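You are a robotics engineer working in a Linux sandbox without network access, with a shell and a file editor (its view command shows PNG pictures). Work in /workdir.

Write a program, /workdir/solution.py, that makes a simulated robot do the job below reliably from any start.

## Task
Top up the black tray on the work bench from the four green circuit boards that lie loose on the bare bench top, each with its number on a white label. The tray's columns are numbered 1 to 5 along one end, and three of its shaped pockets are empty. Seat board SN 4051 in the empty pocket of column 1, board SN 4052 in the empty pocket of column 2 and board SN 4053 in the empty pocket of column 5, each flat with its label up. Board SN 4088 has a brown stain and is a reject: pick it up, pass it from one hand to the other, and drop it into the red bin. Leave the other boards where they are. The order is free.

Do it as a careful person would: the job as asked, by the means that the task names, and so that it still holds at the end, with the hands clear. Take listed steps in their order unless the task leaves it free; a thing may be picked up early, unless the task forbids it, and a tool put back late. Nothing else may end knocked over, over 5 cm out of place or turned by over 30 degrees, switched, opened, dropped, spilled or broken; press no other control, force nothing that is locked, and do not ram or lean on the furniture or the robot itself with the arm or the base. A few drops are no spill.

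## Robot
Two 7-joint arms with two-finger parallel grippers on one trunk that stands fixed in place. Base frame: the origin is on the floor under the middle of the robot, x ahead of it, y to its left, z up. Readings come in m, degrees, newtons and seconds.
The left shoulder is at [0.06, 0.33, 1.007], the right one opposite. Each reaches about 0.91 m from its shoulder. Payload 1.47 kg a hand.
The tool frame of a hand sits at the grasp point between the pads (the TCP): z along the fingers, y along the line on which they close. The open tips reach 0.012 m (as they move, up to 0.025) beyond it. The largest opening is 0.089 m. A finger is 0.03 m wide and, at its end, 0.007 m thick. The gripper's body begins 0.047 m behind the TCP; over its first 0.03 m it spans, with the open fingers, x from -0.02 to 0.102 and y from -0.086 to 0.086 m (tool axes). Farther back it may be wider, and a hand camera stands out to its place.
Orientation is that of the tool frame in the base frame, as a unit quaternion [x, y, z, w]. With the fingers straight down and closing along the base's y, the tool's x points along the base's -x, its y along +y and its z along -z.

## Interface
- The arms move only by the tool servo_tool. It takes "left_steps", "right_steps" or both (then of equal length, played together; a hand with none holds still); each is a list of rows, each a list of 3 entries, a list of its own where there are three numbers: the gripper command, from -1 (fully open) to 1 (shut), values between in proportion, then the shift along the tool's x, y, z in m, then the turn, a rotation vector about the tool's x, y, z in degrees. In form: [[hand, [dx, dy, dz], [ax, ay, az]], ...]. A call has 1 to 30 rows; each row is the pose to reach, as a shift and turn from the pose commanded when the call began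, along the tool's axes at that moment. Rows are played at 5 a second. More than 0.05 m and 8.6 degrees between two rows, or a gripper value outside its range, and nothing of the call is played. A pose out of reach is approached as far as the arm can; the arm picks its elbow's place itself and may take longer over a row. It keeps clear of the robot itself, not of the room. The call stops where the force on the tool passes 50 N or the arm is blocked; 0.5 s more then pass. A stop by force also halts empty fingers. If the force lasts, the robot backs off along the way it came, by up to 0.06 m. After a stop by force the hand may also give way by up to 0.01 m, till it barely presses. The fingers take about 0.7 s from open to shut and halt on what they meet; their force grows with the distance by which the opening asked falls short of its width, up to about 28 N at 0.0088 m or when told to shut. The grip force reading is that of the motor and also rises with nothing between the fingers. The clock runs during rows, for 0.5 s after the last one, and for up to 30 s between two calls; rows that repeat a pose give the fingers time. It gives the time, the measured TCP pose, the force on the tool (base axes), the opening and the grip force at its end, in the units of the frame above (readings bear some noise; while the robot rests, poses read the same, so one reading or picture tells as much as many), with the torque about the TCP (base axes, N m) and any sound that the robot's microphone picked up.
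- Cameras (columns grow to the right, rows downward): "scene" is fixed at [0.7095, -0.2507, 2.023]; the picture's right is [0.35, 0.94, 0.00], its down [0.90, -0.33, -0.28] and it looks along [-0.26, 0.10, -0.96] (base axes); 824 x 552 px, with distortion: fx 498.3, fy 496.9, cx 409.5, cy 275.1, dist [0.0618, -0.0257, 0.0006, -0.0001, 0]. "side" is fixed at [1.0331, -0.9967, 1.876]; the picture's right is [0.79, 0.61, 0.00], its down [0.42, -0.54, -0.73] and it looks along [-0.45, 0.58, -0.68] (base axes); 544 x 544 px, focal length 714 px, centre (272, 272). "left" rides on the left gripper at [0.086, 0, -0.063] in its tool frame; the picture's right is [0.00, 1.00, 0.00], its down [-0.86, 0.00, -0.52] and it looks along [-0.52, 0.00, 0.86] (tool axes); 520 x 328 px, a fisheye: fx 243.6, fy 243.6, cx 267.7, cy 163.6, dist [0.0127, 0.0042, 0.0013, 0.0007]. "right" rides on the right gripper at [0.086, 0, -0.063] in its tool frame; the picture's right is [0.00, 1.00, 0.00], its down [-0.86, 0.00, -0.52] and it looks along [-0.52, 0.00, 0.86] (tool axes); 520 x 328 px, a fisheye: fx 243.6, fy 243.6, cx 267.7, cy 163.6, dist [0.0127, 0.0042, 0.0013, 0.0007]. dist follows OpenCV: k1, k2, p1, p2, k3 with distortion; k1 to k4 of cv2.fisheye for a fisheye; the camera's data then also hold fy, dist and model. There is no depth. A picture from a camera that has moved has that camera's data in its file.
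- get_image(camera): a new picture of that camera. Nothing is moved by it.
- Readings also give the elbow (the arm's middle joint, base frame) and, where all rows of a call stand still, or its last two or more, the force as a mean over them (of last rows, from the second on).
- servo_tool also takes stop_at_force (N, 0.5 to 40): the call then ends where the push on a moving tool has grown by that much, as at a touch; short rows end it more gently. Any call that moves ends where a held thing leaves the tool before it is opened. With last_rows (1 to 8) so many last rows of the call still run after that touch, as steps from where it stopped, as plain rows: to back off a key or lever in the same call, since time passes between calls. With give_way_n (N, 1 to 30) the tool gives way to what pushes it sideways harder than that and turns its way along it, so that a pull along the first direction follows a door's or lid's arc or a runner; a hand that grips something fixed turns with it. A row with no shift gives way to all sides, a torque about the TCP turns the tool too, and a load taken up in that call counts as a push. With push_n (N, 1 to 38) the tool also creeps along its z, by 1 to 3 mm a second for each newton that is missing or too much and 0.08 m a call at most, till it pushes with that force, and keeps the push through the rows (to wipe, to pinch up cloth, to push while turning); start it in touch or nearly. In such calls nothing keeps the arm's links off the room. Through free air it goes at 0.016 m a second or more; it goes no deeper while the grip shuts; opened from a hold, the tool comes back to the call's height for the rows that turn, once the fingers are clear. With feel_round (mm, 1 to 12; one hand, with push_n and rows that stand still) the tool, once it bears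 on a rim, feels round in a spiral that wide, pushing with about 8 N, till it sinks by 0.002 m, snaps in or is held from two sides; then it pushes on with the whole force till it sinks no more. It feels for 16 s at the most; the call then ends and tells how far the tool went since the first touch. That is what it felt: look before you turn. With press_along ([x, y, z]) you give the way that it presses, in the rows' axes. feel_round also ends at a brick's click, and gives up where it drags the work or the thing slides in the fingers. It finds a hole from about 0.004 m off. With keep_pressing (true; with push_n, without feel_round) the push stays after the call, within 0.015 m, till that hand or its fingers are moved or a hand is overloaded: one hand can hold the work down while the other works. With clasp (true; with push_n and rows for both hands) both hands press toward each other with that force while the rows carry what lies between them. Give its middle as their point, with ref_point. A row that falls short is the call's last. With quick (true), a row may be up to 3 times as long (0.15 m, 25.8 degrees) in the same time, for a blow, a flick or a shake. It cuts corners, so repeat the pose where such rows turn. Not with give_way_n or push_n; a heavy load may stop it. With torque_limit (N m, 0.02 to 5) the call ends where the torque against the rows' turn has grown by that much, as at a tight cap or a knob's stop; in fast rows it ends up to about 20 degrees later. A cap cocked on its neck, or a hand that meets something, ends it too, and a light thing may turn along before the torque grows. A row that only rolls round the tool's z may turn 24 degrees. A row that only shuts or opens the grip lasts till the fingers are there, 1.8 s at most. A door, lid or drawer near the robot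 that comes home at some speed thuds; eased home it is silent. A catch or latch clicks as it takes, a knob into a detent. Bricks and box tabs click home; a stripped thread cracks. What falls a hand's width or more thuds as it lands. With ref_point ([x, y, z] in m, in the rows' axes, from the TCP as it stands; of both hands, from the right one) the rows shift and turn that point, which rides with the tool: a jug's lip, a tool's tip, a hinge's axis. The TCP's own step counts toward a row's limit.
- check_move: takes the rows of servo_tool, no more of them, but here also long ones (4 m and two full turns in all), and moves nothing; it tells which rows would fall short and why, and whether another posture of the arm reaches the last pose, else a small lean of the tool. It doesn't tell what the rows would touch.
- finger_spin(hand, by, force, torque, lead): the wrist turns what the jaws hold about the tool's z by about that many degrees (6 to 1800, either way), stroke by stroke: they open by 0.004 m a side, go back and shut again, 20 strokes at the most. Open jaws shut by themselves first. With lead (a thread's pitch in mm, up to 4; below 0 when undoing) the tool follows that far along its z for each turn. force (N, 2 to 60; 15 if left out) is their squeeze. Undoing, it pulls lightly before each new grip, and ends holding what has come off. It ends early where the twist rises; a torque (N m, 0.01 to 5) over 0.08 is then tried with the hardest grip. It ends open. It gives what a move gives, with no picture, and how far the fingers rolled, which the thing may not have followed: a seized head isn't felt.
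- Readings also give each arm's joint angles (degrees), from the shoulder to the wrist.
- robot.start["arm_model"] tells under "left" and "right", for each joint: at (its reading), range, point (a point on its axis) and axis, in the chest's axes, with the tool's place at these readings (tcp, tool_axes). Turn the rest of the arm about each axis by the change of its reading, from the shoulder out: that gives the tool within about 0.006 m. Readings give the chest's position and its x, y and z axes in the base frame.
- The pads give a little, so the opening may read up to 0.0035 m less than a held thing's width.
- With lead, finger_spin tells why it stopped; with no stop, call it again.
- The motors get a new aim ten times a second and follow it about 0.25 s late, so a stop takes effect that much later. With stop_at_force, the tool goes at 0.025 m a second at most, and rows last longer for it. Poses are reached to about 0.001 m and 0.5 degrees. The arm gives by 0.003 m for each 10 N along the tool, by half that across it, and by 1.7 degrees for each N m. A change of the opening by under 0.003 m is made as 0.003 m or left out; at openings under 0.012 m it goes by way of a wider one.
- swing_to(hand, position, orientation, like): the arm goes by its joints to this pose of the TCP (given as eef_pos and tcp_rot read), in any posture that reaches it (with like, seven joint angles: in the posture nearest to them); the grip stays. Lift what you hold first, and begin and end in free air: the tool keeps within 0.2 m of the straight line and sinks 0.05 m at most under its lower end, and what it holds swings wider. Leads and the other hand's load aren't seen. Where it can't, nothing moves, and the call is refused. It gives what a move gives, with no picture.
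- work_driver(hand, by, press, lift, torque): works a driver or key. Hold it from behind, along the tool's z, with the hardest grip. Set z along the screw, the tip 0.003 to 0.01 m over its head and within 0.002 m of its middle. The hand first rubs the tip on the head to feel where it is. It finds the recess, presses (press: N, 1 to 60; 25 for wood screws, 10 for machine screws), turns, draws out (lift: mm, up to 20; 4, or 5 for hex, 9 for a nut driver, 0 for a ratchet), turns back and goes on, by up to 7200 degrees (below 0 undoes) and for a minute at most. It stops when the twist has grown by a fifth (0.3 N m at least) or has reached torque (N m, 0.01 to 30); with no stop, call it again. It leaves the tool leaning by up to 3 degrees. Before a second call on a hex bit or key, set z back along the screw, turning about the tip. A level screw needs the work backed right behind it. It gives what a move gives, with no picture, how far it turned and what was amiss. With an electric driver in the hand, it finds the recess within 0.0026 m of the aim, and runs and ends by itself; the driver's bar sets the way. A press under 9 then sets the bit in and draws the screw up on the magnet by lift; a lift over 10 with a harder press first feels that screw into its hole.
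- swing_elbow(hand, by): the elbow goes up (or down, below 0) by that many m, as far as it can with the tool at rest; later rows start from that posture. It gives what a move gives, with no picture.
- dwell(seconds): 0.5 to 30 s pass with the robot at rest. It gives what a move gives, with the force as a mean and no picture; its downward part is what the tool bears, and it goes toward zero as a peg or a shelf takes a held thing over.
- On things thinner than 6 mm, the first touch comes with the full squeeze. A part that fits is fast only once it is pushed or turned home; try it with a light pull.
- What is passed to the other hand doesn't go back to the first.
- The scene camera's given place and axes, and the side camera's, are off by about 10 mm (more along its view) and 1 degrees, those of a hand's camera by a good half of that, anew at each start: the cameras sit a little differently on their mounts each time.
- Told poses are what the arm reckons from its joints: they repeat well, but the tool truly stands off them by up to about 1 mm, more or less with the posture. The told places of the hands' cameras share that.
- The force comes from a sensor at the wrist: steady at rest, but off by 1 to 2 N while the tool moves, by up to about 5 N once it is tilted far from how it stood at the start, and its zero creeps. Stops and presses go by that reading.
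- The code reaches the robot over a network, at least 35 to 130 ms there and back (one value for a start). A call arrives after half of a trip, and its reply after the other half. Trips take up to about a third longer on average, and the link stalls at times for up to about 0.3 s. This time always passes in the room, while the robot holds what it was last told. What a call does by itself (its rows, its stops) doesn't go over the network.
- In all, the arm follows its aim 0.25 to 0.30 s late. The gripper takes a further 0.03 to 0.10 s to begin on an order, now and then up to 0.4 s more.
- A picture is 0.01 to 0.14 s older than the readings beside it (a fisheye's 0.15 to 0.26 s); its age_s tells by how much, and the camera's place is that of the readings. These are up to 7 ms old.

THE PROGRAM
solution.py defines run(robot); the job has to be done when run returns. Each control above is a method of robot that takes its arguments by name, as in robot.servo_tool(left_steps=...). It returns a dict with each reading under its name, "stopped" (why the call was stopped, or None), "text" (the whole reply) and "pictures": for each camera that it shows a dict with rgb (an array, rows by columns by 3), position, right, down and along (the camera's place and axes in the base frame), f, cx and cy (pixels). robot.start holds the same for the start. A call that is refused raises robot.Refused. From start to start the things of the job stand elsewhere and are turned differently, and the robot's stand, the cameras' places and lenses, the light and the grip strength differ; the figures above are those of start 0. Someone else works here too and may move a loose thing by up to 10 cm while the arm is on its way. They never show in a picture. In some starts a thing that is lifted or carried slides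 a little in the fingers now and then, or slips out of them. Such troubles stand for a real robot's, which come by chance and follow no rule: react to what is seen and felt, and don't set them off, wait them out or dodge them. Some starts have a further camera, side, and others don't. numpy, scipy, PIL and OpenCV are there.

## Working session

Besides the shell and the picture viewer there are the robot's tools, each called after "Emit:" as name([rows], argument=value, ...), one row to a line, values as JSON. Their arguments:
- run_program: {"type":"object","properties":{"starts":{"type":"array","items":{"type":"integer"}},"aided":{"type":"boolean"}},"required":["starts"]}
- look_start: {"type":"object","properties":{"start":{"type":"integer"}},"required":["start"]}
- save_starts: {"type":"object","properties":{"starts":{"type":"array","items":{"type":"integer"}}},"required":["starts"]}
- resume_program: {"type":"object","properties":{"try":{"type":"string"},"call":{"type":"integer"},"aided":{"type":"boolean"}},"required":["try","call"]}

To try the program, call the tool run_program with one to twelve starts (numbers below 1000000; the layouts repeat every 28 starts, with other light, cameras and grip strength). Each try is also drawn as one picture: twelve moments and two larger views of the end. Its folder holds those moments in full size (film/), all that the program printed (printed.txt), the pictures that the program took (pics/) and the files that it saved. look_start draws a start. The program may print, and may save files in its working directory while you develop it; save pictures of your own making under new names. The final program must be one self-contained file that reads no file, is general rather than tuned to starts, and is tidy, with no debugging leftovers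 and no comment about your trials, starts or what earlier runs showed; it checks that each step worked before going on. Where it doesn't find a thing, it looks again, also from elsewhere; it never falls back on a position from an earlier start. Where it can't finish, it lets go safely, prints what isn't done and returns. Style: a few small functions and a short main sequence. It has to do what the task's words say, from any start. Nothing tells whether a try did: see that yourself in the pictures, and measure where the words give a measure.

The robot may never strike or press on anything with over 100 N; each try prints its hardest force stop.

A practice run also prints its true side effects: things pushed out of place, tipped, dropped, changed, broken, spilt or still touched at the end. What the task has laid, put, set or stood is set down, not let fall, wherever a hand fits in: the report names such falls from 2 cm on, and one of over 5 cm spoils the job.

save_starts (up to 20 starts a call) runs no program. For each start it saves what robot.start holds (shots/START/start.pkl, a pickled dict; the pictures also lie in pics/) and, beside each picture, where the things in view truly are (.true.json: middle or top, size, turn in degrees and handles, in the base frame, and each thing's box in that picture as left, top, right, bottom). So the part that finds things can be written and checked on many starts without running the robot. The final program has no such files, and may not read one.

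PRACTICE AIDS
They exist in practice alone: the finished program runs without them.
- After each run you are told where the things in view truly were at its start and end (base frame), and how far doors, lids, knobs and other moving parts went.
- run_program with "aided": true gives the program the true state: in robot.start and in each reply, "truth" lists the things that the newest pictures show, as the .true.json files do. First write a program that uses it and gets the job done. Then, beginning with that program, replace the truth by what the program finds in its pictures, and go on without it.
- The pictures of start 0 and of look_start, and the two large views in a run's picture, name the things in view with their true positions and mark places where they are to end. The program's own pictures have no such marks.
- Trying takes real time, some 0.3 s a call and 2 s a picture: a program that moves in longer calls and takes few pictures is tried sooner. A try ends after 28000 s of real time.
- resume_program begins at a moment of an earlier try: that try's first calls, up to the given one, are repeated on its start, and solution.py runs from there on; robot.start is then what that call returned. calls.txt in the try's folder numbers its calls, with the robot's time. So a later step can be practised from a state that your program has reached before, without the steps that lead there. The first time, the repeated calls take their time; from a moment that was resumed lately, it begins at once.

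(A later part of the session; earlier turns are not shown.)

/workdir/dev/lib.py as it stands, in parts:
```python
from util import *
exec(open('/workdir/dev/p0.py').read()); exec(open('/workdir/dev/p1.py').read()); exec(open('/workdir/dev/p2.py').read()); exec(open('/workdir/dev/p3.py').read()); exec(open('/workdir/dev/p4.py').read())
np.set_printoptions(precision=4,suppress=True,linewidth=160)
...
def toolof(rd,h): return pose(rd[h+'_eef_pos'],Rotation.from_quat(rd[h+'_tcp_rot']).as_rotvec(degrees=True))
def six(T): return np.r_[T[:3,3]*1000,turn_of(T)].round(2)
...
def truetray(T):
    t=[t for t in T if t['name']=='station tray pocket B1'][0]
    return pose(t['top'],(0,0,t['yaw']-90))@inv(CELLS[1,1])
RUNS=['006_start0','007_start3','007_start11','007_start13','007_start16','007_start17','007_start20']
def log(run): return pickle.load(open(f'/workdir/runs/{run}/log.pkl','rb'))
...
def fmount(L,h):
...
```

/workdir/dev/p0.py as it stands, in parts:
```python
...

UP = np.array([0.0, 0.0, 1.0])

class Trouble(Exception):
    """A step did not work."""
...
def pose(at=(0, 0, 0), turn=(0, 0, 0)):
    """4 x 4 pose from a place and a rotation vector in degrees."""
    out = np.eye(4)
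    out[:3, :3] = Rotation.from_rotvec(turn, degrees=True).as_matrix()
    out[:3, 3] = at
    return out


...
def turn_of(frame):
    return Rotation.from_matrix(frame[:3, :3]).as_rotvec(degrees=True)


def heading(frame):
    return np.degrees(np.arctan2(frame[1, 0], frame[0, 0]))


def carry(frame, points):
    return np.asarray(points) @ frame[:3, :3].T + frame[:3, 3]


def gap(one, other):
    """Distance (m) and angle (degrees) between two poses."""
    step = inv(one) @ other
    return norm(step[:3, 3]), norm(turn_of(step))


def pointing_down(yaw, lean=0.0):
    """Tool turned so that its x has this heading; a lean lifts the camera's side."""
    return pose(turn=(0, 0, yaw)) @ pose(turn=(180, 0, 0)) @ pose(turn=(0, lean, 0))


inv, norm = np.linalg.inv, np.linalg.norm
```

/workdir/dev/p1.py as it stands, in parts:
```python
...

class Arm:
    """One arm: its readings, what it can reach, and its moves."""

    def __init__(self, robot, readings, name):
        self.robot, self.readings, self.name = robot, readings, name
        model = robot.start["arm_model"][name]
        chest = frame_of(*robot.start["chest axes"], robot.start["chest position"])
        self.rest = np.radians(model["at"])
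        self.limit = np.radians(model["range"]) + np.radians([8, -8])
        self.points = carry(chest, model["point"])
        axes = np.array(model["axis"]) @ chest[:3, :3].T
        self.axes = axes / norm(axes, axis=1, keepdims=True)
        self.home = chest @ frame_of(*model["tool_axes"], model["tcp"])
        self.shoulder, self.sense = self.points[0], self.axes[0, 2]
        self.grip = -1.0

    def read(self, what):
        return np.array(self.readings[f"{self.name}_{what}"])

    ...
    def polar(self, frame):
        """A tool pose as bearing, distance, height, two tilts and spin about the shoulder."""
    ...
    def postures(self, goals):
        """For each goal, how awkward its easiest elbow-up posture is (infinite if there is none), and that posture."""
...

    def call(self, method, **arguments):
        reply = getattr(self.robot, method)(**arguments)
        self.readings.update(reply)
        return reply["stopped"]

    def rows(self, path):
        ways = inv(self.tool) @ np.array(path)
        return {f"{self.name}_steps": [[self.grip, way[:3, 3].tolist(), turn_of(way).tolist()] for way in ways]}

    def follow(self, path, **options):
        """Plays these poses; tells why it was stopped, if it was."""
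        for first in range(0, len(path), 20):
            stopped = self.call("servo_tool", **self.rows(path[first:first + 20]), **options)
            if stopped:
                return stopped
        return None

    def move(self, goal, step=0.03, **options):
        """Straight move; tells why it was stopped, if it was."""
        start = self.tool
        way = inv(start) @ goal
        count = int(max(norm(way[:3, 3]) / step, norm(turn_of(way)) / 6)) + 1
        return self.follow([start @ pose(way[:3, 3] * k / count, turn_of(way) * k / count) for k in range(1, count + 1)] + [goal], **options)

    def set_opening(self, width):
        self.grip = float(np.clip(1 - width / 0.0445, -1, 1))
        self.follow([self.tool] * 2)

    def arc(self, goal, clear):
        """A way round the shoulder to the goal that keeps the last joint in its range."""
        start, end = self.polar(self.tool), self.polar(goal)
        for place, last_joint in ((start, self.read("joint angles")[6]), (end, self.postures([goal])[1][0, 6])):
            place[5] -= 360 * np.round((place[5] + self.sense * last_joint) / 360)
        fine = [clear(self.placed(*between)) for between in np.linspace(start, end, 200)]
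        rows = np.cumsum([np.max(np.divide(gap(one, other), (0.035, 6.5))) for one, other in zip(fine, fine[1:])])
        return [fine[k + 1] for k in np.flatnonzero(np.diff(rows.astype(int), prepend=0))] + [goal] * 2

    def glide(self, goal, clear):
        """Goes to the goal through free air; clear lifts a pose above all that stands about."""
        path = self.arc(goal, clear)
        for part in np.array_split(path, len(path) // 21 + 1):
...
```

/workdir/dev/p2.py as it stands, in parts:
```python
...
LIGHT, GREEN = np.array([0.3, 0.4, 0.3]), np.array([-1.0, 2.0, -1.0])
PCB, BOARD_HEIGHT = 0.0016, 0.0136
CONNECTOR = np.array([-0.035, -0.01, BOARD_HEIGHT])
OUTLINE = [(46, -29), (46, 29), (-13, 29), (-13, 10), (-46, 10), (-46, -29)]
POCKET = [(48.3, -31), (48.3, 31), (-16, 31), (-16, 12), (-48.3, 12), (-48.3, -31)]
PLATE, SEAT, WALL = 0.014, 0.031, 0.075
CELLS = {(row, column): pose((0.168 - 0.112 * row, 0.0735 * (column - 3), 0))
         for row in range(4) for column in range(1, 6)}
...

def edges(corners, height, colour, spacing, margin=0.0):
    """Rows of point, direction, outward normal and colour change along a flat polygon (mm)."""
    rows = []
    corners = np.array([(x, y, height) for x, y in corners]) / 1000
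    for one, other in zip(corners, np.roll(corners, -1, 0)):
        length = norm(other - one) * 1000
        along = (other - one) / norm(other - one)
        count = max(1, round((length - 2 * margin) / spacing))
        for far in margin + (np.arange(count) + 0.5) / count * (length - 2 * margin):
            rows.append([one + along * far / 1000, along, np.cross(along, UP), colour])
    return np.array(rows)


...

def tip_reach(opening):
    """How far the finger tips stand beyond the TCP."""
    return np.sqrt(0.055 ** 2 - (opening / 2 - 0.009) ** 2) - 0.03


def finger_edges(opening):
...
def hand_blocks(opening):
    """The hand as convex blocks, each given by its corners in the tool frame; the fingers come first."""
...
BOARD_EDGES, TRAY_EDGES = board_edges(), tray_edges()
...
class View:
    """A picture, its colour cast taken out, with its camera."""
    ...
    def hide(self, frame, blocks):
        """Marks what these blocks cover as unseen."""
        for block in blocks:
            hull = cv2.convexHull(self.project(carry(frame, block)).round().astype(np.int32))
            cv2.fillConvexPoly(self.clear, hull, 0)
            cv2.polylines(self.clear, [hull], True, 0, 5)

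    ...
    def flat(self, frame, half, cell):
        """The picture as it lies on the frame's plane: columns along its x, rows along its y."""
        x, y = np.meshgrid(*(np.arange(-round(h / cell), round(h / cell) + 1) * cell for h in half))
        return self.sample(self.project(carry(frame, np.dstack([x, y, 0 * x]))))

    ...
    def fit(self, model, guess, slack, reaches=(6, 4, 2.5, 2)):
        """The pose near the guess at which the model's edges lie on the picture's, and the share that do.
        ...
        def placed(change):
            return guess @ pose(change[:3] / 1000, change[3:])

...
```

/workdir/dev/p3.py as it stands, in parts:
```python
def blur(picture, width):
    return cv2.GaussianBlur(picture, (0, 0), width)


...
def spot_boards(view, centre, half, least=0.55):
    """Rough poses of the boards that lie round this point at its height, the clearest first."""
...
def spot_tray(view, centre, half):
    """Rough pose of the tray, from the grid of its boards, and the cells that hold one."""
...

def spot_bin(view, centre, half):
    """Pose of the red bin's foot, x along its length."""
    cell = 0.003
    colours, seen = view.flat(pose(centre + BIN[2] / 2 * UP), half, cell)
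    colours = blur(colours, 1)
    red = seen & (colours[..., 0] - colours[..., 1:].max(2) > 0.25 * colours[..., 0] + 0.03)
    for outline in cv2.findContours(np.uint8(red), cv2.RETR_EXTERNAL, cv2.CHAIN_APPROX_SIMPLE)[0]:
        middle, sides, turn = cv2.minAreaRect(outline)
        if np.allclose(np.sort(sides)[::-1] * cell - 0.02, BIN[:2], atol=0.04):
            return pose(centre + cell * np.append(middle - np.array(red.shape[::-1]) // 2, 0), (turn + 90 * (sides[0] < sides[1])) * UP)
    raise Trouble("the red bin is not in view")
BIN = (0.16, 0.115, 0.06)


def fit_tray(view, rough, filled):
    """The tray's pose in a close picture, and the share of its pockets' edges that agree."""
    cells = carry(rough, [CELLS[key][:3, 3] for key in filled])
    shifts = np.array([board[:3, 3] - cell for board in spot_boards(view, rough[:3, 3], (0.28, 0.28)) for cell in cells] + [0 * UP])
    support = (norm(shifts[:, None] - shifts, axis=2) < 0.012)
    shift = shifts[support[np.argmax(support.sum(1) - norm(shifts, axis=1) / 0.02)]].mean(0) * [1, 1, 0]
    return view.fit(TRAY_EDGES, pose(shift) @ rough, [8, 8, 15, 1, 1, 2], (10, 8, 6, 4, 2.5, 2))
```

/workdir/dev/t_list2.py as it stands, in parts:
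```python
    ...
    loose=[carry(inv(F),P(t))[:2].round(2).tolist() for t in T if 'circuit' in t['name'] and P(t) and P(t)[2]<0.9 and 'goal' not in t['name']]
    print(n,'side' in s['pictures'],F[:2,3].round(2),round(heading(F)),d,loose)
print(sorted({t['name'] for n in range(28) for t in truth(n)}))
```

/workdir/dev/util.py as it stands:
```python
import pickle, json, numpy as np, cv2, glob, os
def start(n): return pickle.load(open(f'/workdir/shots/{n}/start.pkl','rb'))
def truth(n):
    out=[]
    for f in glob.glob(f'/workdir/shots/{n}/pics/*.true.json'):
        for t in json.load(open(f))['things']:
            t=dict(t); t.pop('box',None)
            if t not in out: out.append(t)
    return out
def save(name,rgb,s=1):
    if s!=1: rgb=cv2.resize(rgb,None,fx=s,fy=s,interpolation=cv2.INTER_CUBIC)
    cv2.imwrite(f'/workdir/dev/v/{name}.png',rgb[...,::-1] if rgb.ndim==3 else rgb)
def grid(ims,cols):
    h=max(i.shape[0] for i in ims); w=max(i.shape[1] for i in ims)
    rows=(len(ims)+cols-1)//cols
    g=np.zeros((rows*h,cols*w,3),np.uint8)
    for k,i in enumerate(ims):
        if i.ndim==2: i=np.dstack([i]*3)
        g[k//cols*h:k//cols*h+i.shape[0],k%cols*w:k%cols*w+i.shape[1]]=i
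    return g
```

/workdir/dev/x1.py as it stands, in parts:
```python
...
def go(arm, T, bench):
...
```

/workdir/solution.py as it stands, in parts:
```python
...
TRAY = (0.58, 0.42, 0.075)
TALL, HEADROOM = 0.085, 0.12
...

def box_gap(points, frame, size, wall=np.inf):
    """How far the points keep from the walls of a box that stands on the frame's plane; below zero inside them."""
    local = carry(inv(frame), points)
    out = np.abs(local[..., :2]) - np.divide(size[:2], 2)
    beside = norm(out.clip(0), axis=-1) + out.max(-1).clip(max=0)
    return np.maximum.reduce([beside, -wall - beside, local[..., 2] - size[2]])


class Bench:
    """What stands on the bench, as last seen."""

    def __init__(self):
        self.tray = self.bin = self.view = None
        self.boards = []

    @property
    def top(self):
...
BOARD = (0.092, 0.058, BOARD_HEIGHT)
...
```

```bash
cd /workdir/dev; python - <<'E'
s=open('p1.py').read()
a=s.index('    def call(self, method')
s=s[:a]+'''    def call(self, method, **arguments):
        reply = getattr(self.robot, method)(**arguments)
        self.readings.update(reply)
        if self.held is not None and self.read("opening") < 0.008:
            self.held = None
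            raise Trouble(f"the board slipped out of the {self.name} hand")
        return reply["stopped"]

    def rows(self, path):
        ways = inv(self.tool) @ np.array(path)
        return {f"{self.name}_steps": [[self.grip, way[:3, 3].tolist(), turn_of(way).tolist()] for way in ways]}

    def move(self, goal, touch=None):
        """Straight move; with touch it goes slowly and ends at that force. Tells whether it got there."""
        start = self.tool
        way = inv(start) @ goal
        count = int(max(norm(way[:3, 3]) / (0.005 if touch else 0.025), norm(turn_of(way)) / 6)) + 1
        path = [start @ pose(way[:3, 3] * k, turn_of(way) * k) for k in np.arange(1, count + 1) / count] + [goal]
        options = {"stop_at_force": touch} if touch else {}
        return not any(self.call("servo_tool", **self.rows(part), **options) for part in batches(path))

    def set_opening(self, width):
        self.grip = float(np.clip(1 - width / 0.0445, -1, 1))
        self.call("servo_tool", **self.rows([self.tool] * 2))

    def raised(self, tool):
        """The pose, lifted till the hand and its load are above all that stands about."""
        points = hand_blocks(0.04)
        if self.held is not None:
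            points = np.vstack([points, [carry(self.held, BOARD_CORNERS)]])
        return pose(max(0, self.level - carry(tool, points)[..., 2].min()) * UP) @ tool

    def arc(self, goal):
        """A way round the shoulder that keeps the last joint in its range; an empty hand swings round drawn in."""
        start, end = self.polar(self.tool), self.polar(goal)
        for place, last_joint in ((start, self.read("joint angles")[6]), (end, self.postures([goal])[1][0, 6])):
            place[5] -= 360 * np.round((place[5] + self.sense * last_joint) / 360)
        done = np.linspace(np.zeros(6), np.ones(6), 200)
        if self.held is None:
            early, late = (slice(1, 5), 0) if end[1] < start[1] else (0, slice(1, 5))
            done[:, early], done[:, late] = 1 - (1 - done[:, early]) ** 2.5, done[:, late] ** 2.5
        fine = [self.raised(self.placed(*between)) for between in start + done * (end - start)]
        rows = np.cumsum([np.max(np.divide(gap(one, other), (0.035, 6.5))) for one, other in zip(fine, fine[1:])])
        return [fine[k + 1] for k in np.flatnonzero(np.diff(rows.astype(int), prepend=0))] + [goal] * 2

    def travel(self, goal):
        """Up into free air and across to above the goal."""
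        goal = self.raised(goal)
        if gap(self.tool, self.raised(self.tool))[0] > 0.003:
            self.move(self.raised(self.tool))
        if near(self.tool, goal, 0.003, 1):
            return
        for part in batches(self.arc(goal)):
            if "every row is in reach" not in self.robot.check_move(**self.rows(part))["text"]:
                self.swing(goal)
                break
            if self.call("servo_tool", **self.rows(part)):
                break
        if not near(self.tool, goal, 0.01, 3):
            raise Trouble(f"the {self.name} hand did not get there")

    def swing(self, goal):
        """Goes by the joints, high up, where no smooth way leads to the goal."""
        self.move(pose(0.07 * UP) @ self.tool)
        self.call("swing_to", hand=self.name, position=(goal[:3, 3] + 0.07 * UP).tolist(),
                  orientation=Rotation.from_matrix(goal[:3, :3]).as_quat().tolist(), like=self.postures([goal])[1][0].tolist())
        self.move(goal)

    def reach(self, goal):
        """Travels and comes gently down to the goal."""
        self.travel(goal)
        if not near(self.tool, goal, 0.002, 1) and not self.move(goal, touch=4):
            raise Trouble(f"something is in the {self.name} hand's way")

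    def look(self):
        """A picture of the hand's camera, whose mount is gauged by where it shows the open fingers."""
        picture = self.robot.get_image(camera=self.name)["pictures"][self.name]
        view, opening = View(picture), self.read("opening")
        if opening > 0.085:
            fingers, share = view.fit(finger_edges(opening), self.tool, [6, 6, 6, 0.3, 0.3, 0.6], (20, 12, 6, 3, 2))
            if share > self.gauged:
                self.mount, self.gauged = inv(view.camera) @ self.tool @ inv(fingers) @ view.camera, share
        view.camera = view.camera @ self.mount
        view.hide(self.tool, hand_blocks(opening)[:4])
        return view
'''
s=s.replace('''        self.grip = -1.0
''','''        self.grip, self.held, self.level = -1.0, None, BENCH_HEIGHT + HEADROOM
        self.mount, self.gauged = np.eye(4), 0.0
''')
s=s.replace('''class Arm:''','''BENCH_HEIGHT, HEADROOM = 0.88, 0.11


def batches(path):
    return np.array_split(path, len(path) // 21 + 1)


class Arm:''')
open('p1.py','w').write(s)
s=open('p0.py').read()
s=s.replace('''def pointing_down(''','''def near(one, other, distance, angle):
    return np.all(np.less(gap(one, other), (distance, angle)))


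def pointing_down(''')
open('p0.py','w').write(s)
s=open('p2.py').read()
s=s.replace('''PCB, BOARD_HEIGHT = 0.0016, 0.0136
CONNECTOR = np.array([-0.035, -0.01, BOARD_HEIGHT])
''','''BOARD, TRAY, BIN = (0.092, 0.058, 0.0136), (0.58, 0.42, 0.075), (0.16, 0.115, 0.06)
BOARD_CORNERS = np.array(list(itertools.product((-0.5, 0.5), (-0.5, 0.5), (0, 1)))) * BOARD
PCB, CONNECTOR = 0.0016, (-0.035, -0.01)
''').replace("PLATE, SEAT, WALL = 0.014, 0.031, 0.075","PLATE, SEAT = 0.014, 0.031")
s=s.replace('''

def edges(corners''','''
# Digits as pen strokes, in tenths of a millimetre.
STROKES = {"0": [0, 18, 7, 14, 10, 5, 10, -5, 7, -14, 0, -18, -7, -14, -10, -5, -10, 5, -7, 14, 0, 18],
           "1": [-9, 11, 1, 18, 1, -17, -10, -17, 13, -17],
           "2": [-10, 11, -6, 17, 1, 18, 7, 16, 10, 9, 7, 2, -6, -9, -10, -17, 13, -17],
           "3": [-10, 11, -6, 17, 1, 18, 7, 16, 9, 9, 5, 2, -3, 1, 6, 0, 11, -8, 8, -15, 0, -18, -7, -16, -11, -10],
           "5": [11, 18, -7, 18, -9, 0, -3, 4, 5, 4, 10, -2, 11, -8, 7, -15, 0, -18, -7, -16, -11, -11],
           "8": [0, 1, 7, 4, 9, 10, 6, 16, 0, 18, -6, 16, -9, 10, -7, 4, 7, -1, 10, -8, 7, -15, 0, -18, -7, -15, -10, -8, -7, -1, 0, 1]}


def edges(corners''',1)
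open('p2.py','w').write(s)
s=open('p0.py').read()
s=s.replace('''UP = np.array''','''COLUMNS, REJECT = {"4051": 1, "4052": 2, "4053": 5}, "4088"
NUMBERS = [*COLUMNS, REJECT]
UP = np.array''')
open('p0.py','w').write(s)
s=open('p3.py').read()
a=s.index('def spot_bin'); b=s.index('def fit_tray')
s=s[:a]+'''def spot_bin(view, centre, half):
    """Pose of the red bin's foot, x along its length."""
    cell, turns = 0.003, np.arange(0, 180, 4)
    colours, seen = view.flat(pose(centre + BIN[2] * UP), half, cell)
    colours = blur(colours, 1)
    red = np.float32(seen * np.where(colours[..., 0] - colours[..., 1:].max(2) > 0.25 * colours[..., 0] + 0.03, 1, -1))
    around = cell * np.dstack([*np.meshgrid(*[np.arange(-35, 36)] * 2), -np.ones((71, 71))])
    scores = np.array([cv2.filter2D(red, -1, np.float32(box_gap(around, pose(turn=turn * UP), BIN) < 0), borderType=cv2.BORDER_CONSTANT) for turn in turns])
    if scores.max() * cell ** 2 < 0.4 * BIN[0] * BIN[1]:
        raise Trouble("the red bin is not in view")
    turn, row, column = np.unravel_index(scores.argmax(), scores.shape)
    return pose(centre + cell * np.array([column - red.shape[1] // 2, row - red.shape[0] // 2, 0]), turns[turn] * UP)


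'''+s[b:]+'''

def fit_board(view, guesses):
    """The pose of the board that the picture shows near one of these poses."""
    fits = [view.fit(BOARD_EDGES, guess, [5, 5, 5, 4, 4, 5], (14, 10, 6, 4, 2.5, 2)) for guess in guesses]
    board, share = max(fits, key=lambda fit: fit[1])
    if share < 0.5:
        raise Trouble("the board is not where it was expected")
    return view.fit(BOARD_EDGES, board, [5, 5, 5, 4, 4, 5], (3, 2))[0]


def read_label(view, board):
    """For each number, how badly it fits the board's label and stain."""
    label, seen = view.flat(board @ pose((0.036, 0.0144, PCB), 90 * UP), (0.0052, 0.0031), 0.0001)
    chip, chip_seen = view.flat(board @ pose((0.0123, 0.0031, 0.0026)), (0.004, 0.004), 0.001)
    stained = (chip[..., 0] - chip[..., 2]).mean() > 0.25 * chip.mean()
    misfits = []
    for number in NUMBERS:
        ink = np.zeros(seen.shape, np.float32)
        cv2.polylines(ink, [np.reshape(STROKES[digit], (-1, 2)) + (x, 31) for digit, x in zip(number[1:], (19, 52, 85))], False, 1, 4)
        match = max(cv2.matchTemplate(np.float32(-label @ LIGHT), blur(ink, width)[5:-5, 12:-4], cv2.TM_CCOEFF_NORMED).max() for width in (2.5, 3.5, 4.5, 6))
        misfits.append(seen.all() * np.log(1 - match ** 2) + chip_seen.all() * (stained != (number == REJECT)))
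    return np.array(misfits)


def greenness(view, frame, half):
    """The share of this rectangle that shows the green of a board; not a number if it is out of view."""
    colours, seen = view.flat(frame, half, 0.002)
    green = blur(colours, 1) @ GREEN > 0.15 * blur(colours, 1) @ LIGHT + 0.03
    return green[seen].mean() if seen.mean() > 0.4 else np.nan
'''
open('p3.py','w').write(s)
s=open('p4.py').read()
a=s.index('def box_gap'); b=s.index('class Bench')
bg=s[a:b]
s2=open('p2.py').read().replace('def tip_reach',bg+'def tip_reach'); open('p2.py','w').write(s2)
E
cat > p4.py <<'E'


# ---------------------------------------------------------------- the bench

CLUTTER_HEIGHT = 0.085


def hand_points(opening):
    blocks = hand_blocks(opening)
    one, other = np.triu_indices(8, 1)
    return np.concatenate([blocks] + [blocks[:, one] * k + blocks[:, other] * (1 - k) for k in (0.25, 0.5, 0.75)], 1).reshape(-1, 3)


class Bench:
    """What stands on the bench, as last seen, and how well a hand fits in between."""

    def __init__(self):
        self.tray = pose((0.6, 0, BENCH_HEIGHT + SEAT), 180 * UP)
        self.bin = self.view = None
        self.boards, self.filled, self.pockets = [], [], {}

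    @property
    def top(self):
        return self.tray[2, 3] - SEAT

    @property
    def tray_foot(self):
        return self.tray @ pose((0.006, 0, -SEAT))

    def pocket(self, number):
        return self.tray @ CELLS[self.pockets[number]]

    def clutter(self, at):
        """Round a point, each cell's distance from the things that show dark or sharp-edged in the scene picture."""
        cell, half = 0.004, 55
        frame = pose((*at[:2], self.top))
        colours, seen = self.view.flat(frame, [half * cell] * 2, cell / 2)
        red = np.log(blur(colours[..., 0], 1.2)[::2, ::2].clip(0.03))
        taken = (red < np.percentile(red[35:-35, 35:-35], 65) - 0.22) | (cv2.morphologyEx(red, cv2.MORPH_GRADIENT, np.ones((3, 3))) > 0.2)
        rows, columns = (np.indices(red.shape) - half) * cell
        ground = carry(frame, np.dstack([columns, rows, 0 * rows - 1]))
        known = [box_gap(ground, self.tray_foot, TRAY) < 0.03, box_gap(ground, self.bin, BIN) < 0.025]
        known += [box_gap(ground, board, BOARD) < 0.012 for board in self.boards]
        taken = cv2.morphologyEx(np.uint8(taken & seen[::2, ::2] & ~np.any(known, 0)), cv2.MORPH_CLOSE, np.ones((13, 13)))
        apart = cell * (cv2.distanceTransform(1 - taken, cv2.DIST_L2, 5) - cv2.distanceTransform(taken, cv2.DIST_L2, 5))
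        return lambda points: apart[tuple(np.moveaxis(((points - at)[..., 1::-1] / cell + half).round().astype(int).clip(0, 2 * half), -1, 0))]

    def tightness(self, tools, opening, at):
        """A cost that grows as a hand in each of these poses nears anything but the board at that point."""
        points = np.array([carry(tool, hand_points(opening)) for tool in tools])
        rough = [np.maximum(self.clutter(at)(points), points[..., 2] - self.top - CLUTTER_HEIGHT), box_gap(points, self.bin, BIN, 0.004)]
        rough += [box_gap(points, board, BOARD) for board in self.boards if norm(board[:2, 3] - at[:2]) > 0.03]
        room = np.minimum(box_gap(points, self.tray_foot, TRAY, 0.012), (np.min(rough, 0) + 0.006) / 4).min(1)
        return np.where(room > 0.0005, (0.003 / room) ** 2, np.inf)


def effort(arm, tools):
    """How awkward it is for the arm to come down to each of these poses."""
    return arm.postures(tools)[0] + arm.postures([arm.raised(tool) for tool in tools])[0]


def aimed(at, distance, yaw, lean):
    """Tool pose whose camera has this point at that distance, a little above the middle of its picture."""
    turned = pointing_down(yaw, lean)
    return pose(at - carry(turned, np.array([0.086, 0, -0.063]) + distance * np.array([-0.326, 0, 0.946]))) @ turned


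def connector_grips():
    """Ways to hold a board by the top of its connector: tool pose on the board, width between the fingers, cost."""
    for yaw, width, cost in ((0, 0.035, 0), (90, 0.018, 1), (-90, 0.018, 1), (180, 0.035, 2)):
        for lean in (-30, -20, -10, 0, 10, 20, 30, 40):
            corner = -0.015 * np.sign(lean)
            tip = pose((*CONNECTOR, 0.007)) @ pointing_down(yaw) @ pose((corner * (1 - abs(lean) / 45) ** 2, 0, 0), (0, lean, 0))
            yield tip @ pose((-corner, 0, -tip_reach(width))), width, cost + (lean / 25) ** 2
E
cat > p5.py <<'E'


# ---------------------------------------------------------------- the job

class Job:
    """The steps of the job, and what is still to do."""

    def __init__(self, robot):
        readings = dict(robot.start)
        self.robot, self.bench = robot, Bench()
        self.arms = [Arm(robot, readings, name) for name in ("left", "right")]
        self.todo, self.setbacks, self.passed_to = set(NUMBERS), 0, None
        self.chance = np.random.default_rng(0)

    def other(self, arm):
        return self.arms[arm is self.arms[0]]

    def easiest(self, costs, what):
        """Index of the lowest cost; after setbacks, other good choices get their turn."""
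        costs = np.array(costs) + self.chance.uniform(0, 0.5 * min(self.setbacks, 4), np.shape(costs))
        if not np.isfinite(costs.min()):
            raise Trouble(f"there is no way to {what}")
        return np.unravel_index(costs.argmin(), costs.shape)

    def park(self, arm, spin=0):
        """Takes the arm aside, clear of the bench and of the scene camera's view."""
        ahead = 15 * round(heading(self.bench.tray @ pose(turn=180 * UP)) / 15)
        arm.travel(arm.placed(ahead - 90 * arm.sense, 0.33, BENCH_HEIGHT + 0.3, 0, 0, spin))

    def gauge(self, arm):
        for spin in (0, 60, -60, 120):
            if arm.gauged < 0.75:
                self.park(arm, spin)
                arm.look()

    def look_at(self, at, distances, tight=True):
        """Brings the handier camera near this point; gives its arm."""
        views = [(distance, aimed(at, distance, yaw, lean)) for distance in distances for yaw in range(0, 360, 24) for lean in (-10, 0, 15, 30, 45)]
        floor = max(self.bench.top + 0.022, at[2] + 0.02)
        distances, tools = zip(*[view for view in views if carry(view[1], hand_blocks(0.089))[..., 2].min() > floor])
        costs = 40 * np.array(distances) + (self.bench.tightness(tools, 0.089, at) if tight else 0)
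        side, choice = self.easiest([costs + effort(arm, tools) + [1.5 * far + abs(spin) / 400 for _, far, *_, spin in map(arm.polar, tools)]
                                     for arm in self.arms], "look there")
        arm = self.arms[side]
        self.park(self.other(arm))
        if arm.grip > -1:
            arm.set_opening(0.089)
        arm.reach(tools[choice])
        return arm

    def survey(self):
        """Finds the tray, its empty pockets, the bin and the loose boards."""
        bench, middle, half = self.bench, np.array([0.55, 0, BENCH_HEIGHT]), (0.6, 0.95)
        for _ in range(2):
            for arm in self.arms:
                self.gauge(arm)
                self.park(arm)
            bench.view = View(self.robot.get_image(camera="scene")["pictures"]["scene"])
            rough, bench.filled = spot_tray(bench.view, middle + SEAT * UP, half)
            as_expected, bench.tray = near(bench.tray, rough, 1, 8), rough
            if as_expected:
                break
        view = self.look_at(carry(rough, (0.1, 0, 0)), [0.23], tight=False).look()
        bench.tray = fit_tray(view, rough, bench.filled)
        bench.view.camera = bench.tray @ inv(rough) @ bench.view.camera
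        bench.pockets = bench.pockets or empty_pockets(view, bench.tray)
        middle[2] = bench.top
        bench.bin = spot_bin(bench.view, middle, half)
        bench.boards = [board for board in spot_boards(bench.view, middle, half) if box_gap(board[:3, 3], bench.tray_foot, TRAY) > 0
                        and box_gap(board[:3, 3], bench.bin, BIN) > 0][:len(self.todo)]
        if not bench.boards:
            raise Trouble("no loose board is in view")

    def find(self, arm, rough):
        """The exact pose of the board that lies about there, and how badly each number fits it."""
        view = arm.look()
        board = fit_board(view, spot_boards(view, rough[:3, 3], (0.02, 0.02), 0.3)[:2] + [rough])
        return board, read_label(view, board)

    def plan(self, board, number):
        """The arm and the grip that suit both where the board lies and where it goes."""
        grips, widths, costs = map(np.array, zip(*connector_grips()))
        places = [(board, 0.016)] + ([(self.bench.pocket(number) @ pose(0.007 * UP), 0.01)] if number != REJECT else [])
        costs = np.array([costs] * 2)
        for place, play in places:
            for width in set(widths):
                costs[:, widths == width] += self.bench.tightness(place @ grips[widths == width], width + play, place[:3, 3])
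            costs += [effort(arm, place @ grips) for arm in self.arms]
        if number == REJECT:
            costs += [[min(effort(self.passed_to or self.other(arm), self.drops()))] for arm in self.arms]
        side, choice = self.easiest(costs, f"take board SN {number}")
        return self.arms[side], grips[choice], widths[choice]

    def pick(self, rough):
        """Reads the board's number and lifts it; gives the arm and the number."""
        at = carry(rough, (0.02, 0.004, 0))
        board, misfits = self.find(self.look_at(at, (0.105, 0.12, 0.135, 0.15, 0.18)), rough)
        misfits += [0 if number in self.todo else 0.5 for number in NUMBERS]
        for _ in range(3):
            number = NUMBERS[misfits.argmin()]
            arm, grip, width = self.plan(board, number)
            self.park(self.other(arm))
            arm.travel(board @ grip)
            arm.set_opening(width + 0.016)
            arm.reach(pose(0.025 * UP) @ board @ grip)
            planned, (board, more) = board, self.find(arm, board)
            misfits += more
            if NUMBERS[misfits.argmin()] == number and near(planned, board, 0.008, 6):
                break
        else:
            raise Trouble("the board does not stay as it was seen")
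        if not arm.move(board @ grip, touch=4) and not near(arm.tool, board @ grip, 0.003, 3):
            raise Trouble("the fingers met something")
        arm.set_opening(0)
        if abs(arm.read("opening") - width) > 0.004:
            raise Trouble("the fingers missed the connector")
        arm.held, self.origin = inv(arm.tool) @ board, board
        arm.move(pose(0.02 * UP) @ arm.tool)
        misfits += read_label(self.check_hold(arm), arm.tool @ arm.held)
        if NUMBERS[misfits.argmin()] != number:
            raise Trouble("the label reads differently in the hand")
        return arm, number

    def check_hold(self, arm):
        """Measures how the board sits in the fingers; gives the picture."""
        view, pivot = arm.look(), pose((0, 0, 0.02))
        guesses = [arm.tool @ pivot @ pose(turn=(0, droop, 0)) @ inv(pivot) @ arm.held for droop in (0, -8, 8, -16, 16, -26, 26)]
        arm.held = inv(arm.tool) @ fit_board(view, guesses)
        return view

    def align(self, arm, number):
        """Measures board and pocket in one picture; gives the board's pose in its pocket."""
        view = self.check_hold(arm)
        view.hide(arm.tool @ arm.held, [BOARD_CORNERS])
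        self.bench.tray = fit_tray(view, self.bench.tray, self.bench.filled)
        return inv(self.bench.pocket(number)) @ arm.tool @ arm.held

    def seat(self, arm, number):
        """Lowers the board into its pocket till the finger tips meet the tray, and lets it go."""
        def above(height):
            return self.bench.pocket(number) @ pose(height * UP) @ inv(arm.held)

        arm.travel(above(0.025))
        self.align(arm, number)
        for _ in range(5):
            arm.move(above(0.025), touch=4)
            if not near(self.align(arm, number), pose(0.025 * UP), 0.0015, 1.5):
                continue
            width = arm.read("opening")
            arm.move(above(PLATE - carry(inv(arm.held), hand_blocks(width))[..., 2].min()), touch=3)
            self.check_hold(arm)
            if carry(inv(self.bench.pocket(number)) @ arm.tool @ arm.held, BOARD_CORNERS[::2])[:, 2].max() < PLATE - 0.002:
                break
        else:
            raise Trouble(f"board SN {number} does not go into its pocket")
        arm.held = None
        arm.set_opening(width + 0.01)
        arm.move(pose(0.03 * UP) @ arm.tool)
        pocket = self.bench.pocket(number)
        seated = inv(pocket) @ fit_board(arm.look(), [pocket, pocket @ pose(0.008 * UP)])
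        if carry(seated, BOARD_CORNERS[::2])[:, 2].max() > 0.005:
            raise Trouble(f"board SN {number} does not lie flat in its pocket")
        self.bench.filled.append(self.bench.pockets[number])

    def hand_over(self, giver):
        """The other hand takes the board by its edges, from behind; gives that arm."""
        taker, back = self.other(giver), pose(-0.09 * UP)
        grips = [pose((0.018, 0, 0.01 - tip_reach(BOARD[1])), yaw * UP) for yaw in (0, 180)]
        meetings = np.array([pose((x, 0, self.bench.top + 0.27), (90 * giver.sense, 0, 0)) @ pose(turn=spin * UP)
                             for x in (0.45, 0.55, 0.65) for spin in range(0, 360, 30)])
        costs = giver.postures(meetings @ inv(giver.held))[0] + 30 * (carry(inv(self.bench.tray), meetings[:, :3, 3])[:, 0] - 0.2).clip(0)
        side, choice = self.easiest([costs + taker.postures(meetings @ grip)[0] + taker.postures(meetings @ grip @ back)[0] for grip in grips], "pass the board")
        taker.travel(meetings[choice] @ grips[side] @ back)
        taker.set_opening(0.089)
        giver.travel(meetings[choice] @ inv(giver.held))
        self.check_hold(giver)
        board = giver.tool @ giver.held
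        taker.move(board @ grips[side] @ pose(-0.04 * UP))
        if not taker.move(board @ grips[side], touch=5):
            raise Trouble("the taking hand met something")
        taker.set_opening(0)
        if abs(taker.read("opening") - BOARD[1]) > 0.005:
            raise Trouble("the taking hand missed the board")
        taker.held, giver.held, self.passed_to = inv(taker.tool) @ board, None, taker
        giver.set_opening(giver.read("opening") + 0.02)
        giver.move(giver.tool @ back)
        self.park(giver)
        return taker

    def drops(self):
        return [self.bench.bin @ pose(0.055 * UP) @ pointing_down(yaw, lean) @ pose((0.018, 0, 0)) for yaw in (0, 180) for lean in (0, -15, 15)]

    def discard(self, arm):
        """Lets the board go low inside the bin."""
        def low(choice):
            return self.bench.bin @ pose(0.045 * UP) @ turns[choice] @ inv(arm.held)

        turns = [pointing_down(yaw, lean) for yaw in (0, 180) for lean in (0, -15, 15)]
        choice, = self.easiest(effort(arm, [low(k) for k in range(6)]) + [0, 1, 1] * 2, "reach the bin")
        arm.travel(pose(0.15 * UP) @ low(choice))
        view = arm.look()
        view.hide(arm.tool @ arm.held, [BOARD_CORNERS])
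        seen = spot_bin(view, self.bench.bin[:3, 3], (0.22, 0.22))
        self.bench.bin = seen if (inv(seen) @ self.bench.bin)[0, 0] > 0 else seen @ pose(turn=180 * UP)
        arm.reach(low(choice))
        arm.held = None
        arm.set_opening(arm.read("opening") + 0.01)
        arm.travel(arm.tool)
        if not greenness(arm.look(), self.bench.bin, (0.07, 0.05)) > 0.1:
            raise Trouble("the reject is not in the bin")

    def next_board(self):
        boards = self.bench.boards
        choice, = self.easiest([3 * min(arm.polar(board)[1] for arm in self.arms) for board in boards], "reach a board")
        arm, number = self.pick(boards[choice])
        if number == REJECT:
            self.discard(arm if arm is self.passed_to else self.hand_over(arm))
        else:
            self.seat(arm, number)
        self.todo.discard(number)
        del boards[choice]

    def let_go(self):
        """Lays a board that is still held back where it came from, and frees both hands."""
        for arm in self.arms:
            if arm.held is not None:
                arm.travel(self.origin @ inv(arm.held))
                arm.move(self.origin @ inv(arm.held), touch=3)
                arm.held = None
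            if arm.grip == 1:
                arm.set_opening(arm.read("opening") + 0.012)
            arm.travel(arm.tool)


def run(robot):
    job = Job(robot)
    while job.todo and job.setbacks < 4:
        try:
            job.let_go()
            job.survey()
            while job.bench.boards:
                job.next_board()
        except (Trouble, robot.Refused) as trouble:
            print(f"Trying again: {trouble}")
            job.setbacks += 1
    job.let_go()
    for arm in job.arms:
        job.park(arm)
    for number in sorted(job.todo):
        print(f"Not done: board SN {number}")
E
python - <<'E'
s=open('/workdir/dev/p3.py').read()
s=s.replace('''    """The tray's pose in a close picture, and the share of its pockets' edges that agree."""''','''    """The tray's pose in a close picture."""''')
s=s.replace('''    return view.fit(TRAY_EDGES, pose(shift) @ rough, [8, 8, 15, 1, 1, 2], (10, 8, 6, 4, 2.5, 2))
''','''    fits = [view.fit(TRAY_EDGES, pose(way) @ rough, [8, 8, 15, 1, 1, 2], (10, 8, 6, 4, 2.5, 2)) for way in (shift, 0 * UP)]
    tray, share = max(fits, key=lambda fit: fit[1])
    if share < 0.45:
        raise Trouble("the tray is not where it was expected")
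    return tray
''')
s+='''

def empty_pockets(view, tray):
    """For each board that is to be seated, the cell of its column that shows no board."""
    pockets = {}
    for number, column in COLUMNS.items():
        empty = [(row, column) for row in range(4) if greenness(view, tray @ CELLS[row, column] @ pose((0.016, 0, 0)), (0.024, 0.024)) < 0.05]
        if len(empty) != 1:
            raise Trouble(f"column {column} does not show one empty pocket")
        pockets[number] = empty[0]
    return pockets
'''
open('/workdir/dev/p3.py','w').write(s)
s=open('/workdir/dev/lib.py').read()
s=s.replace("exec(open('/workdir/dev/p4.py').read())","exec(open('/workdir/dev/p4.py').read()); exec(open('/workdir/dev/p5.py').read())")
open('/workdir/dev/lib.py','w').write(s)
E
cat > t_t.py <<'E'
from lib import *
import time
for run in RUNS:
  L=log(run); TF=[truetray(l[4]) for l in L if l[4] and any('pocket B1' in t['name'] for t in l[4])][0]
  sv=View([l for l in L if l[0]=='scene'][0][2]); t=time.time(); rough,filled=spot_tray(sv,np.array([.55,0,.911]),(.6,.95)); t1=time.time()-t
  sv.camera=TF@inv(rough)@sv.camera; t=time.time(); b=spot_bin(sv,np.array([.55,0,.88]),(.6,.95)); tb=[t for l in L if l[4] for t in l[4] if t['name']=='rework bin'][0]
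  print(run,six(inv(TF)@rough),'bin',(b[:2,3]-tb['centre'][:2]).round(3),round((heading(b)-tb['yaw']+90)%180-90),round(t1,1),round(time.time()-t,1))
  for h in('left','right'):
    M=fmount(L,h)
    for tag,cam,pic,rd,tr in L:
        if cam!=h or tag!='tray': continue
        v=View(pic,M); v.hide(toolof(rd,h),hand_blocks(rd[h+'_opening'])[:4])
        try:
            F=fit_tray(v,rough,filled); sh=v.fit(TRAY_EDGES,F,[1]*6,(2,))[1]
            g=np.array([[greenness(v,F@CELLS[r,c]@pose((.016,0,0)),(.024,.024)) for r in range(4)] for c in (1,2,5)])
            print('  ',h,six(inv(TF)@F).round(1),round(sh,2),g.round(2).tolist())
        except Trouble as e: print('  ',h,e)
E
python t_t.py
```

```text
006_start0 [ 9.07 -2.14  6.35  0.    0.   -0.26] bin [0.003 0.002] 0 1.0 1.0
   left [ 0.8 -0.6  0.4 -0.2  0.2 -0.2] 0.79 [[0.49, 0.0, 0.69, 0.66], [0.46, 0.0, 0.71, nan], [0.0, nan, nan, nan]]
   left [ 0.5 -1.3 -0.  -0.2  0.  -0.1] 0.75 [[0.56, 0.0, nan, nan], [0.44, 0.0, 0.71, nan], [0.0, nan, 0.43, 0.47]]
   left [ 0.4 -1.9 -0.5 -0.3 -0.  -0.1] 0.69 [[0.55, 0.0, 0.63, 0.51], [0.59, 0.0, 0.55, 0.42], [0.0, 0.38, 0.45, nan]]
   right [-0.1  1.   1.  -0.2  0.2 -0.2] 0.81 [[0.41, 0.0, nan, nan], [0.46, 0.0, nan, nan], [0.0, 0.59, 0.63, nan]]
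   right [-0.1  2.   0.3 -0.1  0.  -0.1] 0.7 [[nan, nan, nan, nan], [nan, nan, 0.61, 0.6], [0.0, 0.57, nan, 0.57]]
   right [-0.4  0.6  0.7  0.1  0.3 -0.1] 0.72 [[0.37, 0.0, nan, 0.56], [0.59, 0.0, 0.83, 0.65], [0.0, 0.66, 0.71, 0.6]]
   right [-0.9  0.7  0.5  0.2  0.  -0.2] 0.72 [[0.45, 0.0, 0.47, 0.39], [0.43, 0.0, 0.53, 0.5], [nan, 0.72, 0.6, 0.51]]
007_start3 [15.75 -7.15 -1.99  0.    0.    0.03] bin [-0.003  0.003] -2 0.7 1.0
   left [-0.4  0.1  1.4  0.   0.2  0.1] 0.77 [[0.59, 0.0, 0.64, 0.51], [0.58, 0.0, 0.62, nan], [0.0, 0.24, nan, nan]]
   left [ 0.4 -1.1 -0.9 -0.4 -0.  -0.1] 0.75 [[0.56, nan, nan, nan], [0.49, 0.0, 0.7, nan], [0.0, 0.31, 0.37, 0.36]]
   left [ 0.1 -0.3 -0.6 -0.  -0.2 -0.1] 0.7 [[0.55, 0.0, 0.63, 0.5], [0.63, 0.0, 0.59, 0.43], [nan, 0.4, 0.44, nan]]
   left [ 1.   0.7  1.5  0.5  0.3 -0.2] 0.75 [[0.47, 0.0, 0.68, 0.63], [0.52, 0.0, 0.63, 0.64], [nan, nan, nan, nan]]
   right [-1.  -0.6  1.9 -0.   0.3  0.2] 0.77 [[0.44, 0.0, nan, nan], [0.45, 0.0, nan, nan], [0.0, 0.7, 0.64, nan]]
   right [-0.8 -0.5  0.  -0.1 -0.1  0.1] 0.72 [[nan, nan, nan, nan], [nan, 0.0, 0.63, 0.52], [0.0, 0.59, 0.57, 0.38]]
   right [-0.8 -0.5 -0.7  0.5  0.1  0.1] 0.72 [[nan, 0.0, 0.47, 0.47], [0.33, 0.0, 0.54, nan], [nan, 0.7, 0.64, 0.55]]
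   right [-0.8 -0.   1.   0.2  0.5  0.1] 0.82 [[nan, 0.0, 0.56, nan], [0.41, 0.0, 0.63, nan], [0.0, 0.42, nan, nan]]
007_start11 [-9.94 -5.2   1.64  0.    0.    0.15] bin [-0.002  0.004] 2 1.0 1.7
   left [-0.2  0.6  0.5 -0.5  0.3 -0.1] 0.77 [[0.58, 0.0, 0.63, 0.59], [0.53, 0.0, 0.6, nan], [0.0, 0.29, nan, nan]]
   left [ 1.8  1.8 -0.4 -0.2 -0.3 -0.6] 0.75 [[0.57, 0.0, nan, nan], [0.49, 0.0, 0.7, nan], [0.0, 0.34, 0.37, 0.35]]
   left [-0.   3.1  0.6  0.2 -0.1 -0.6] 0.71 [[0.56, 0.0, 0.63, 0.45], [0.63, 0.0, 0.54, 0.4], [nan, 0.4, 0.42, nan]]
   left [ 0.8  1.8  1.5  0.2  0.4 -0.6] 0.71 [[0.47, 0.0, 0.67, 0.6], [0.53, 0.0, 0.62, 0.59], [nan, nan, nan, nan]]
   right [ 1.4  0.7 -2.4  0.9 -0.4  0.2] 0.72 [[0.47, 0.0, nan, nan], [0.48, 0.0, nan, nan], [0.0, 0.69, 0.64, nan]]
   right [ 0.2 -1.3  0.9  0.1  0.3  0.6] 0.68 [[nan, nan, nan, nan], [nan, 0.0, 0.63, 0.54], [0.0, 0.52, 0.54, nan]]
   right [ 2.4 -3.1  0.  -0.4 -0.   0.5] 0.72 [[0.41, 0.0, 0.48, 0.42], [0.45, 0.0, 0.56, 0.48], [nan, 0.71, 0.63, 0.53]]
   right [ 3.6 -1.2 -1.3  0.  -0.6  0.4] 0.78 [[0.29, 0.0, 0.56, nan], [0.43, 0.0, 0.6, nan], [0.0, 0.54, nan, nan]]
007_start13 [-0.57  6.52 -0.66  0.    0.   -0.38] bin [0.    0.002] 0 1.3 1.3
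   left [ 1.8 -0.5 -3.5 -0.1 -0.8  0.1] 0.78 [[0.6, 0.0, 0.64, nan], [0.54, 0.0, 0.58, nan], [0.0, 0.42, nan, nan]]
   left [-1.5 -0.6 -0.2  0.4  0.2  0.3] 0.71 [[0.55, 0.0, 0.64, nan], [0.49, 0.0, 0.67, nan], [0.0, 0.37, nan, 0.37]]
   left [-2.2 -3.6 -0.6 -0.6  0.4  0.3] 0.7 [[0.57, 0.0, 0.64, 0.49], [0.6, 0.0, 0.57, 0.44], [nan, 0.47, 0.49, 0.34]]
   left [ 1.2 -2.6 -1.7 -0.6 -0.2  0.2] 0.79 [[0.49, 0.0, 0.71, 0.65], [0.54, 0.0, 0.69, 0.56], [nan, nan, nan, nan]]
   right [ 0.5  0.4 -0.3  0.2  0.   0.2] 0.73 [[0.47, 0.0, nan, nan], [0.46, 0.0, nan, nan], [0.0, 0.7, 0.67, 0.65]]
   right [-0.5  2.2  0.1  0.  -0.   0.1] 0.73 [[nan, nan, 0.61, 0.49], [nan, 0.0, 0.64, 0.56], [0.0, 0.65, 0.62, 0.51]]
   right [-0.5 -0.6 -0.1  0.1  0.2  0.1] 0.73 [[nan, 0.0, 0.49, nan], [0.38, 0.0, 0.52, 0.5], [0.0, 0.71, 0.66, 0.64]]
   right [ 1.4 -0.1  0.2  0.   0.1  0.1] 0.8 [[nan, 0.0, 0.55, nan], [0.33, 0.0, 0.63, nan], [0.0, 0.54, nan, nan]]
007_start16 [-18.64  -3.   -13.76   0.     0.    -0.43] bin [0.001 0.002] -2 0.8 0.9
   left [-2.  -2.  -0.3 -0.8  0.4  0.1] 0.73 [[0.58, 0.0, 0.63, 0.63], [0.51, 0.0, 0.6, nan], [0.0, 0.16, nan, nan]]
   left the tray is not where it was expected
   left [-25.8   4.6   1.7   0.6   0.2  -0.7] 0.47 [[0.5, 0.0, 0.75, 0.77], [0.51, 0.0, 0.72, 0.72], [0.0, 0.41, 0.62, nan]]
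   left [-11.6   1.6   2.3  -0.1   0.9  -0.5] 0.61 [[0.6, 0.0, 0.8, 0.75], [0.69, 0.0, 0.74, 0.74], [nan, nan, nan, nan]]
   right [-0.3 -3.1  1.8  0.3  0.7  0.5] 0.76 [[0.48, 0.0, nan, nan], [0.51, 0.0, nan, nan], [0.0, 0.7, 0.66, nan]]
   right [-11.3  -0.1  -0.6  -0.2  -0.1   0.1] 0.57 [[nan, nan, nan, nan], [nan, 0.0, 0.79, 0.67], [0.0, 0.66, 0.72, nan]]
   right [-12.2   0.   -2.9   0.6  -0.3   0. ] 0.59 [[0.38, 0.0, 0.63, 0.58], [0.42, 0.0, 0.71, nan], [nan, 0.8, 0.78, 0.71]]
   right [-0.7  0.8 -0.3  0.7  0.6 -0.1] 0.83 [[0.23, 0.0, 0.56, nan], [0.41, 0.0, 0.61, nan], [0.0, 0.49, nan, nan]]
007_start17 [-10.36   1.65  -0.65   0.     0.    -0.53] bin [0.    0.006] -3 1.0 0.9
   left [-1.6 -0.1  2.4 -0.2  0.6 -0.1] 0.75 [[0.59, 0.0, 0.64, 0.52], [0.53, 0.0, 0.62, nan], [0.0, 0.24, nan, nan]]
   left [ 0.4  0.4 -0.3 -0.6  0.  -0.5] 0.73 [[0.55, nan, nan, nan], [0.47, 0.0, 0.69, nan], [0.0, 0.36, 0.36, 0.37]]
   left [-1.   1.6 -0.3  0.1 -0.4 -0.5] 0.7 [[0.56, 0.0, 0.63, 0.5], [0.64, 0.0, 0.59, 0.44], [nan, 0.43, 0.44, nan]]
   left [-0.5  1.5  1.7  0.5  0.4 -0.5] 0.74 [[0.48, 0.0, 0.66, 0.62], [0.53, 0.0, 0.64, 0.64], [nan, nan, nan, nan]]
   right [ 1.8 -0.4 -0.2 -0.  -0.2 -0. ] 0.74 [[0.48, 0.0, nan, nan], [0.5, 0.0, nan, nan], [0.0, 0.71, 0.66, nan]]
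   right [-0.1  1.8  0.7  0.1 -0.  -0.3] 0.7 [[nan, nan, nan, nan], [nan, 0.0, 0.61, 0.53], [0.0, 0.57, 0.55, nan]]
   right [-0.5 -0.7  1.2  0.1  0.3 -0.3] 0.72 [[nan, 0.0, 0.47, 0.44], [0.43, 0.0, 0.57, nan], [nan, 0.73, 0.66, 0.56]]
   right [ 1.6 -1.1  0.7 -0.2  0.2 -0.3] 0.81 [[nan, 0.0, 0.58, nan], [0.46, 0.0, 0.62, nan], [0.0, 0.53, nan, nan]]
007_start20 [20.8  -3.18 -3.29  0.    0.    0.39] bin [0.    0.001] -1 0.8 0.8
   left [ 0.3  0.6  0.4 -0.3  0.2 -0.3] 0.74 [[0.57, 0.0, nan, nan], [0.51, 0.0, 0.71, nan], [0.0, 0.3, 0.37, 0.37]]
   left [-0.8  0.9  0.8  0.1 -0.1 -0.3] 0.67 [[0.64, 0.0, 0.66, 0.54], [0.63, 0.0, 0.61, 0.46], [0.0, 0.41, 0.44, nan]]
   left [ 0.6  1.4  1.9  0.4  0.4 -0.3] 0.75 [[0.58, 0.0, 0.72, 0.63], [0.58, 0.0, 0.64, 0.64], [nan, nan, nan, nan]]
   right [-0.3  1.4 -2.4  0.6 -0.2  0.2] 0.73 [[0.51, 0.0, 0.53, nan], [0.56, 0.0, 0.54, nan], [0.0, 0.72, 0.68, nan]]
```

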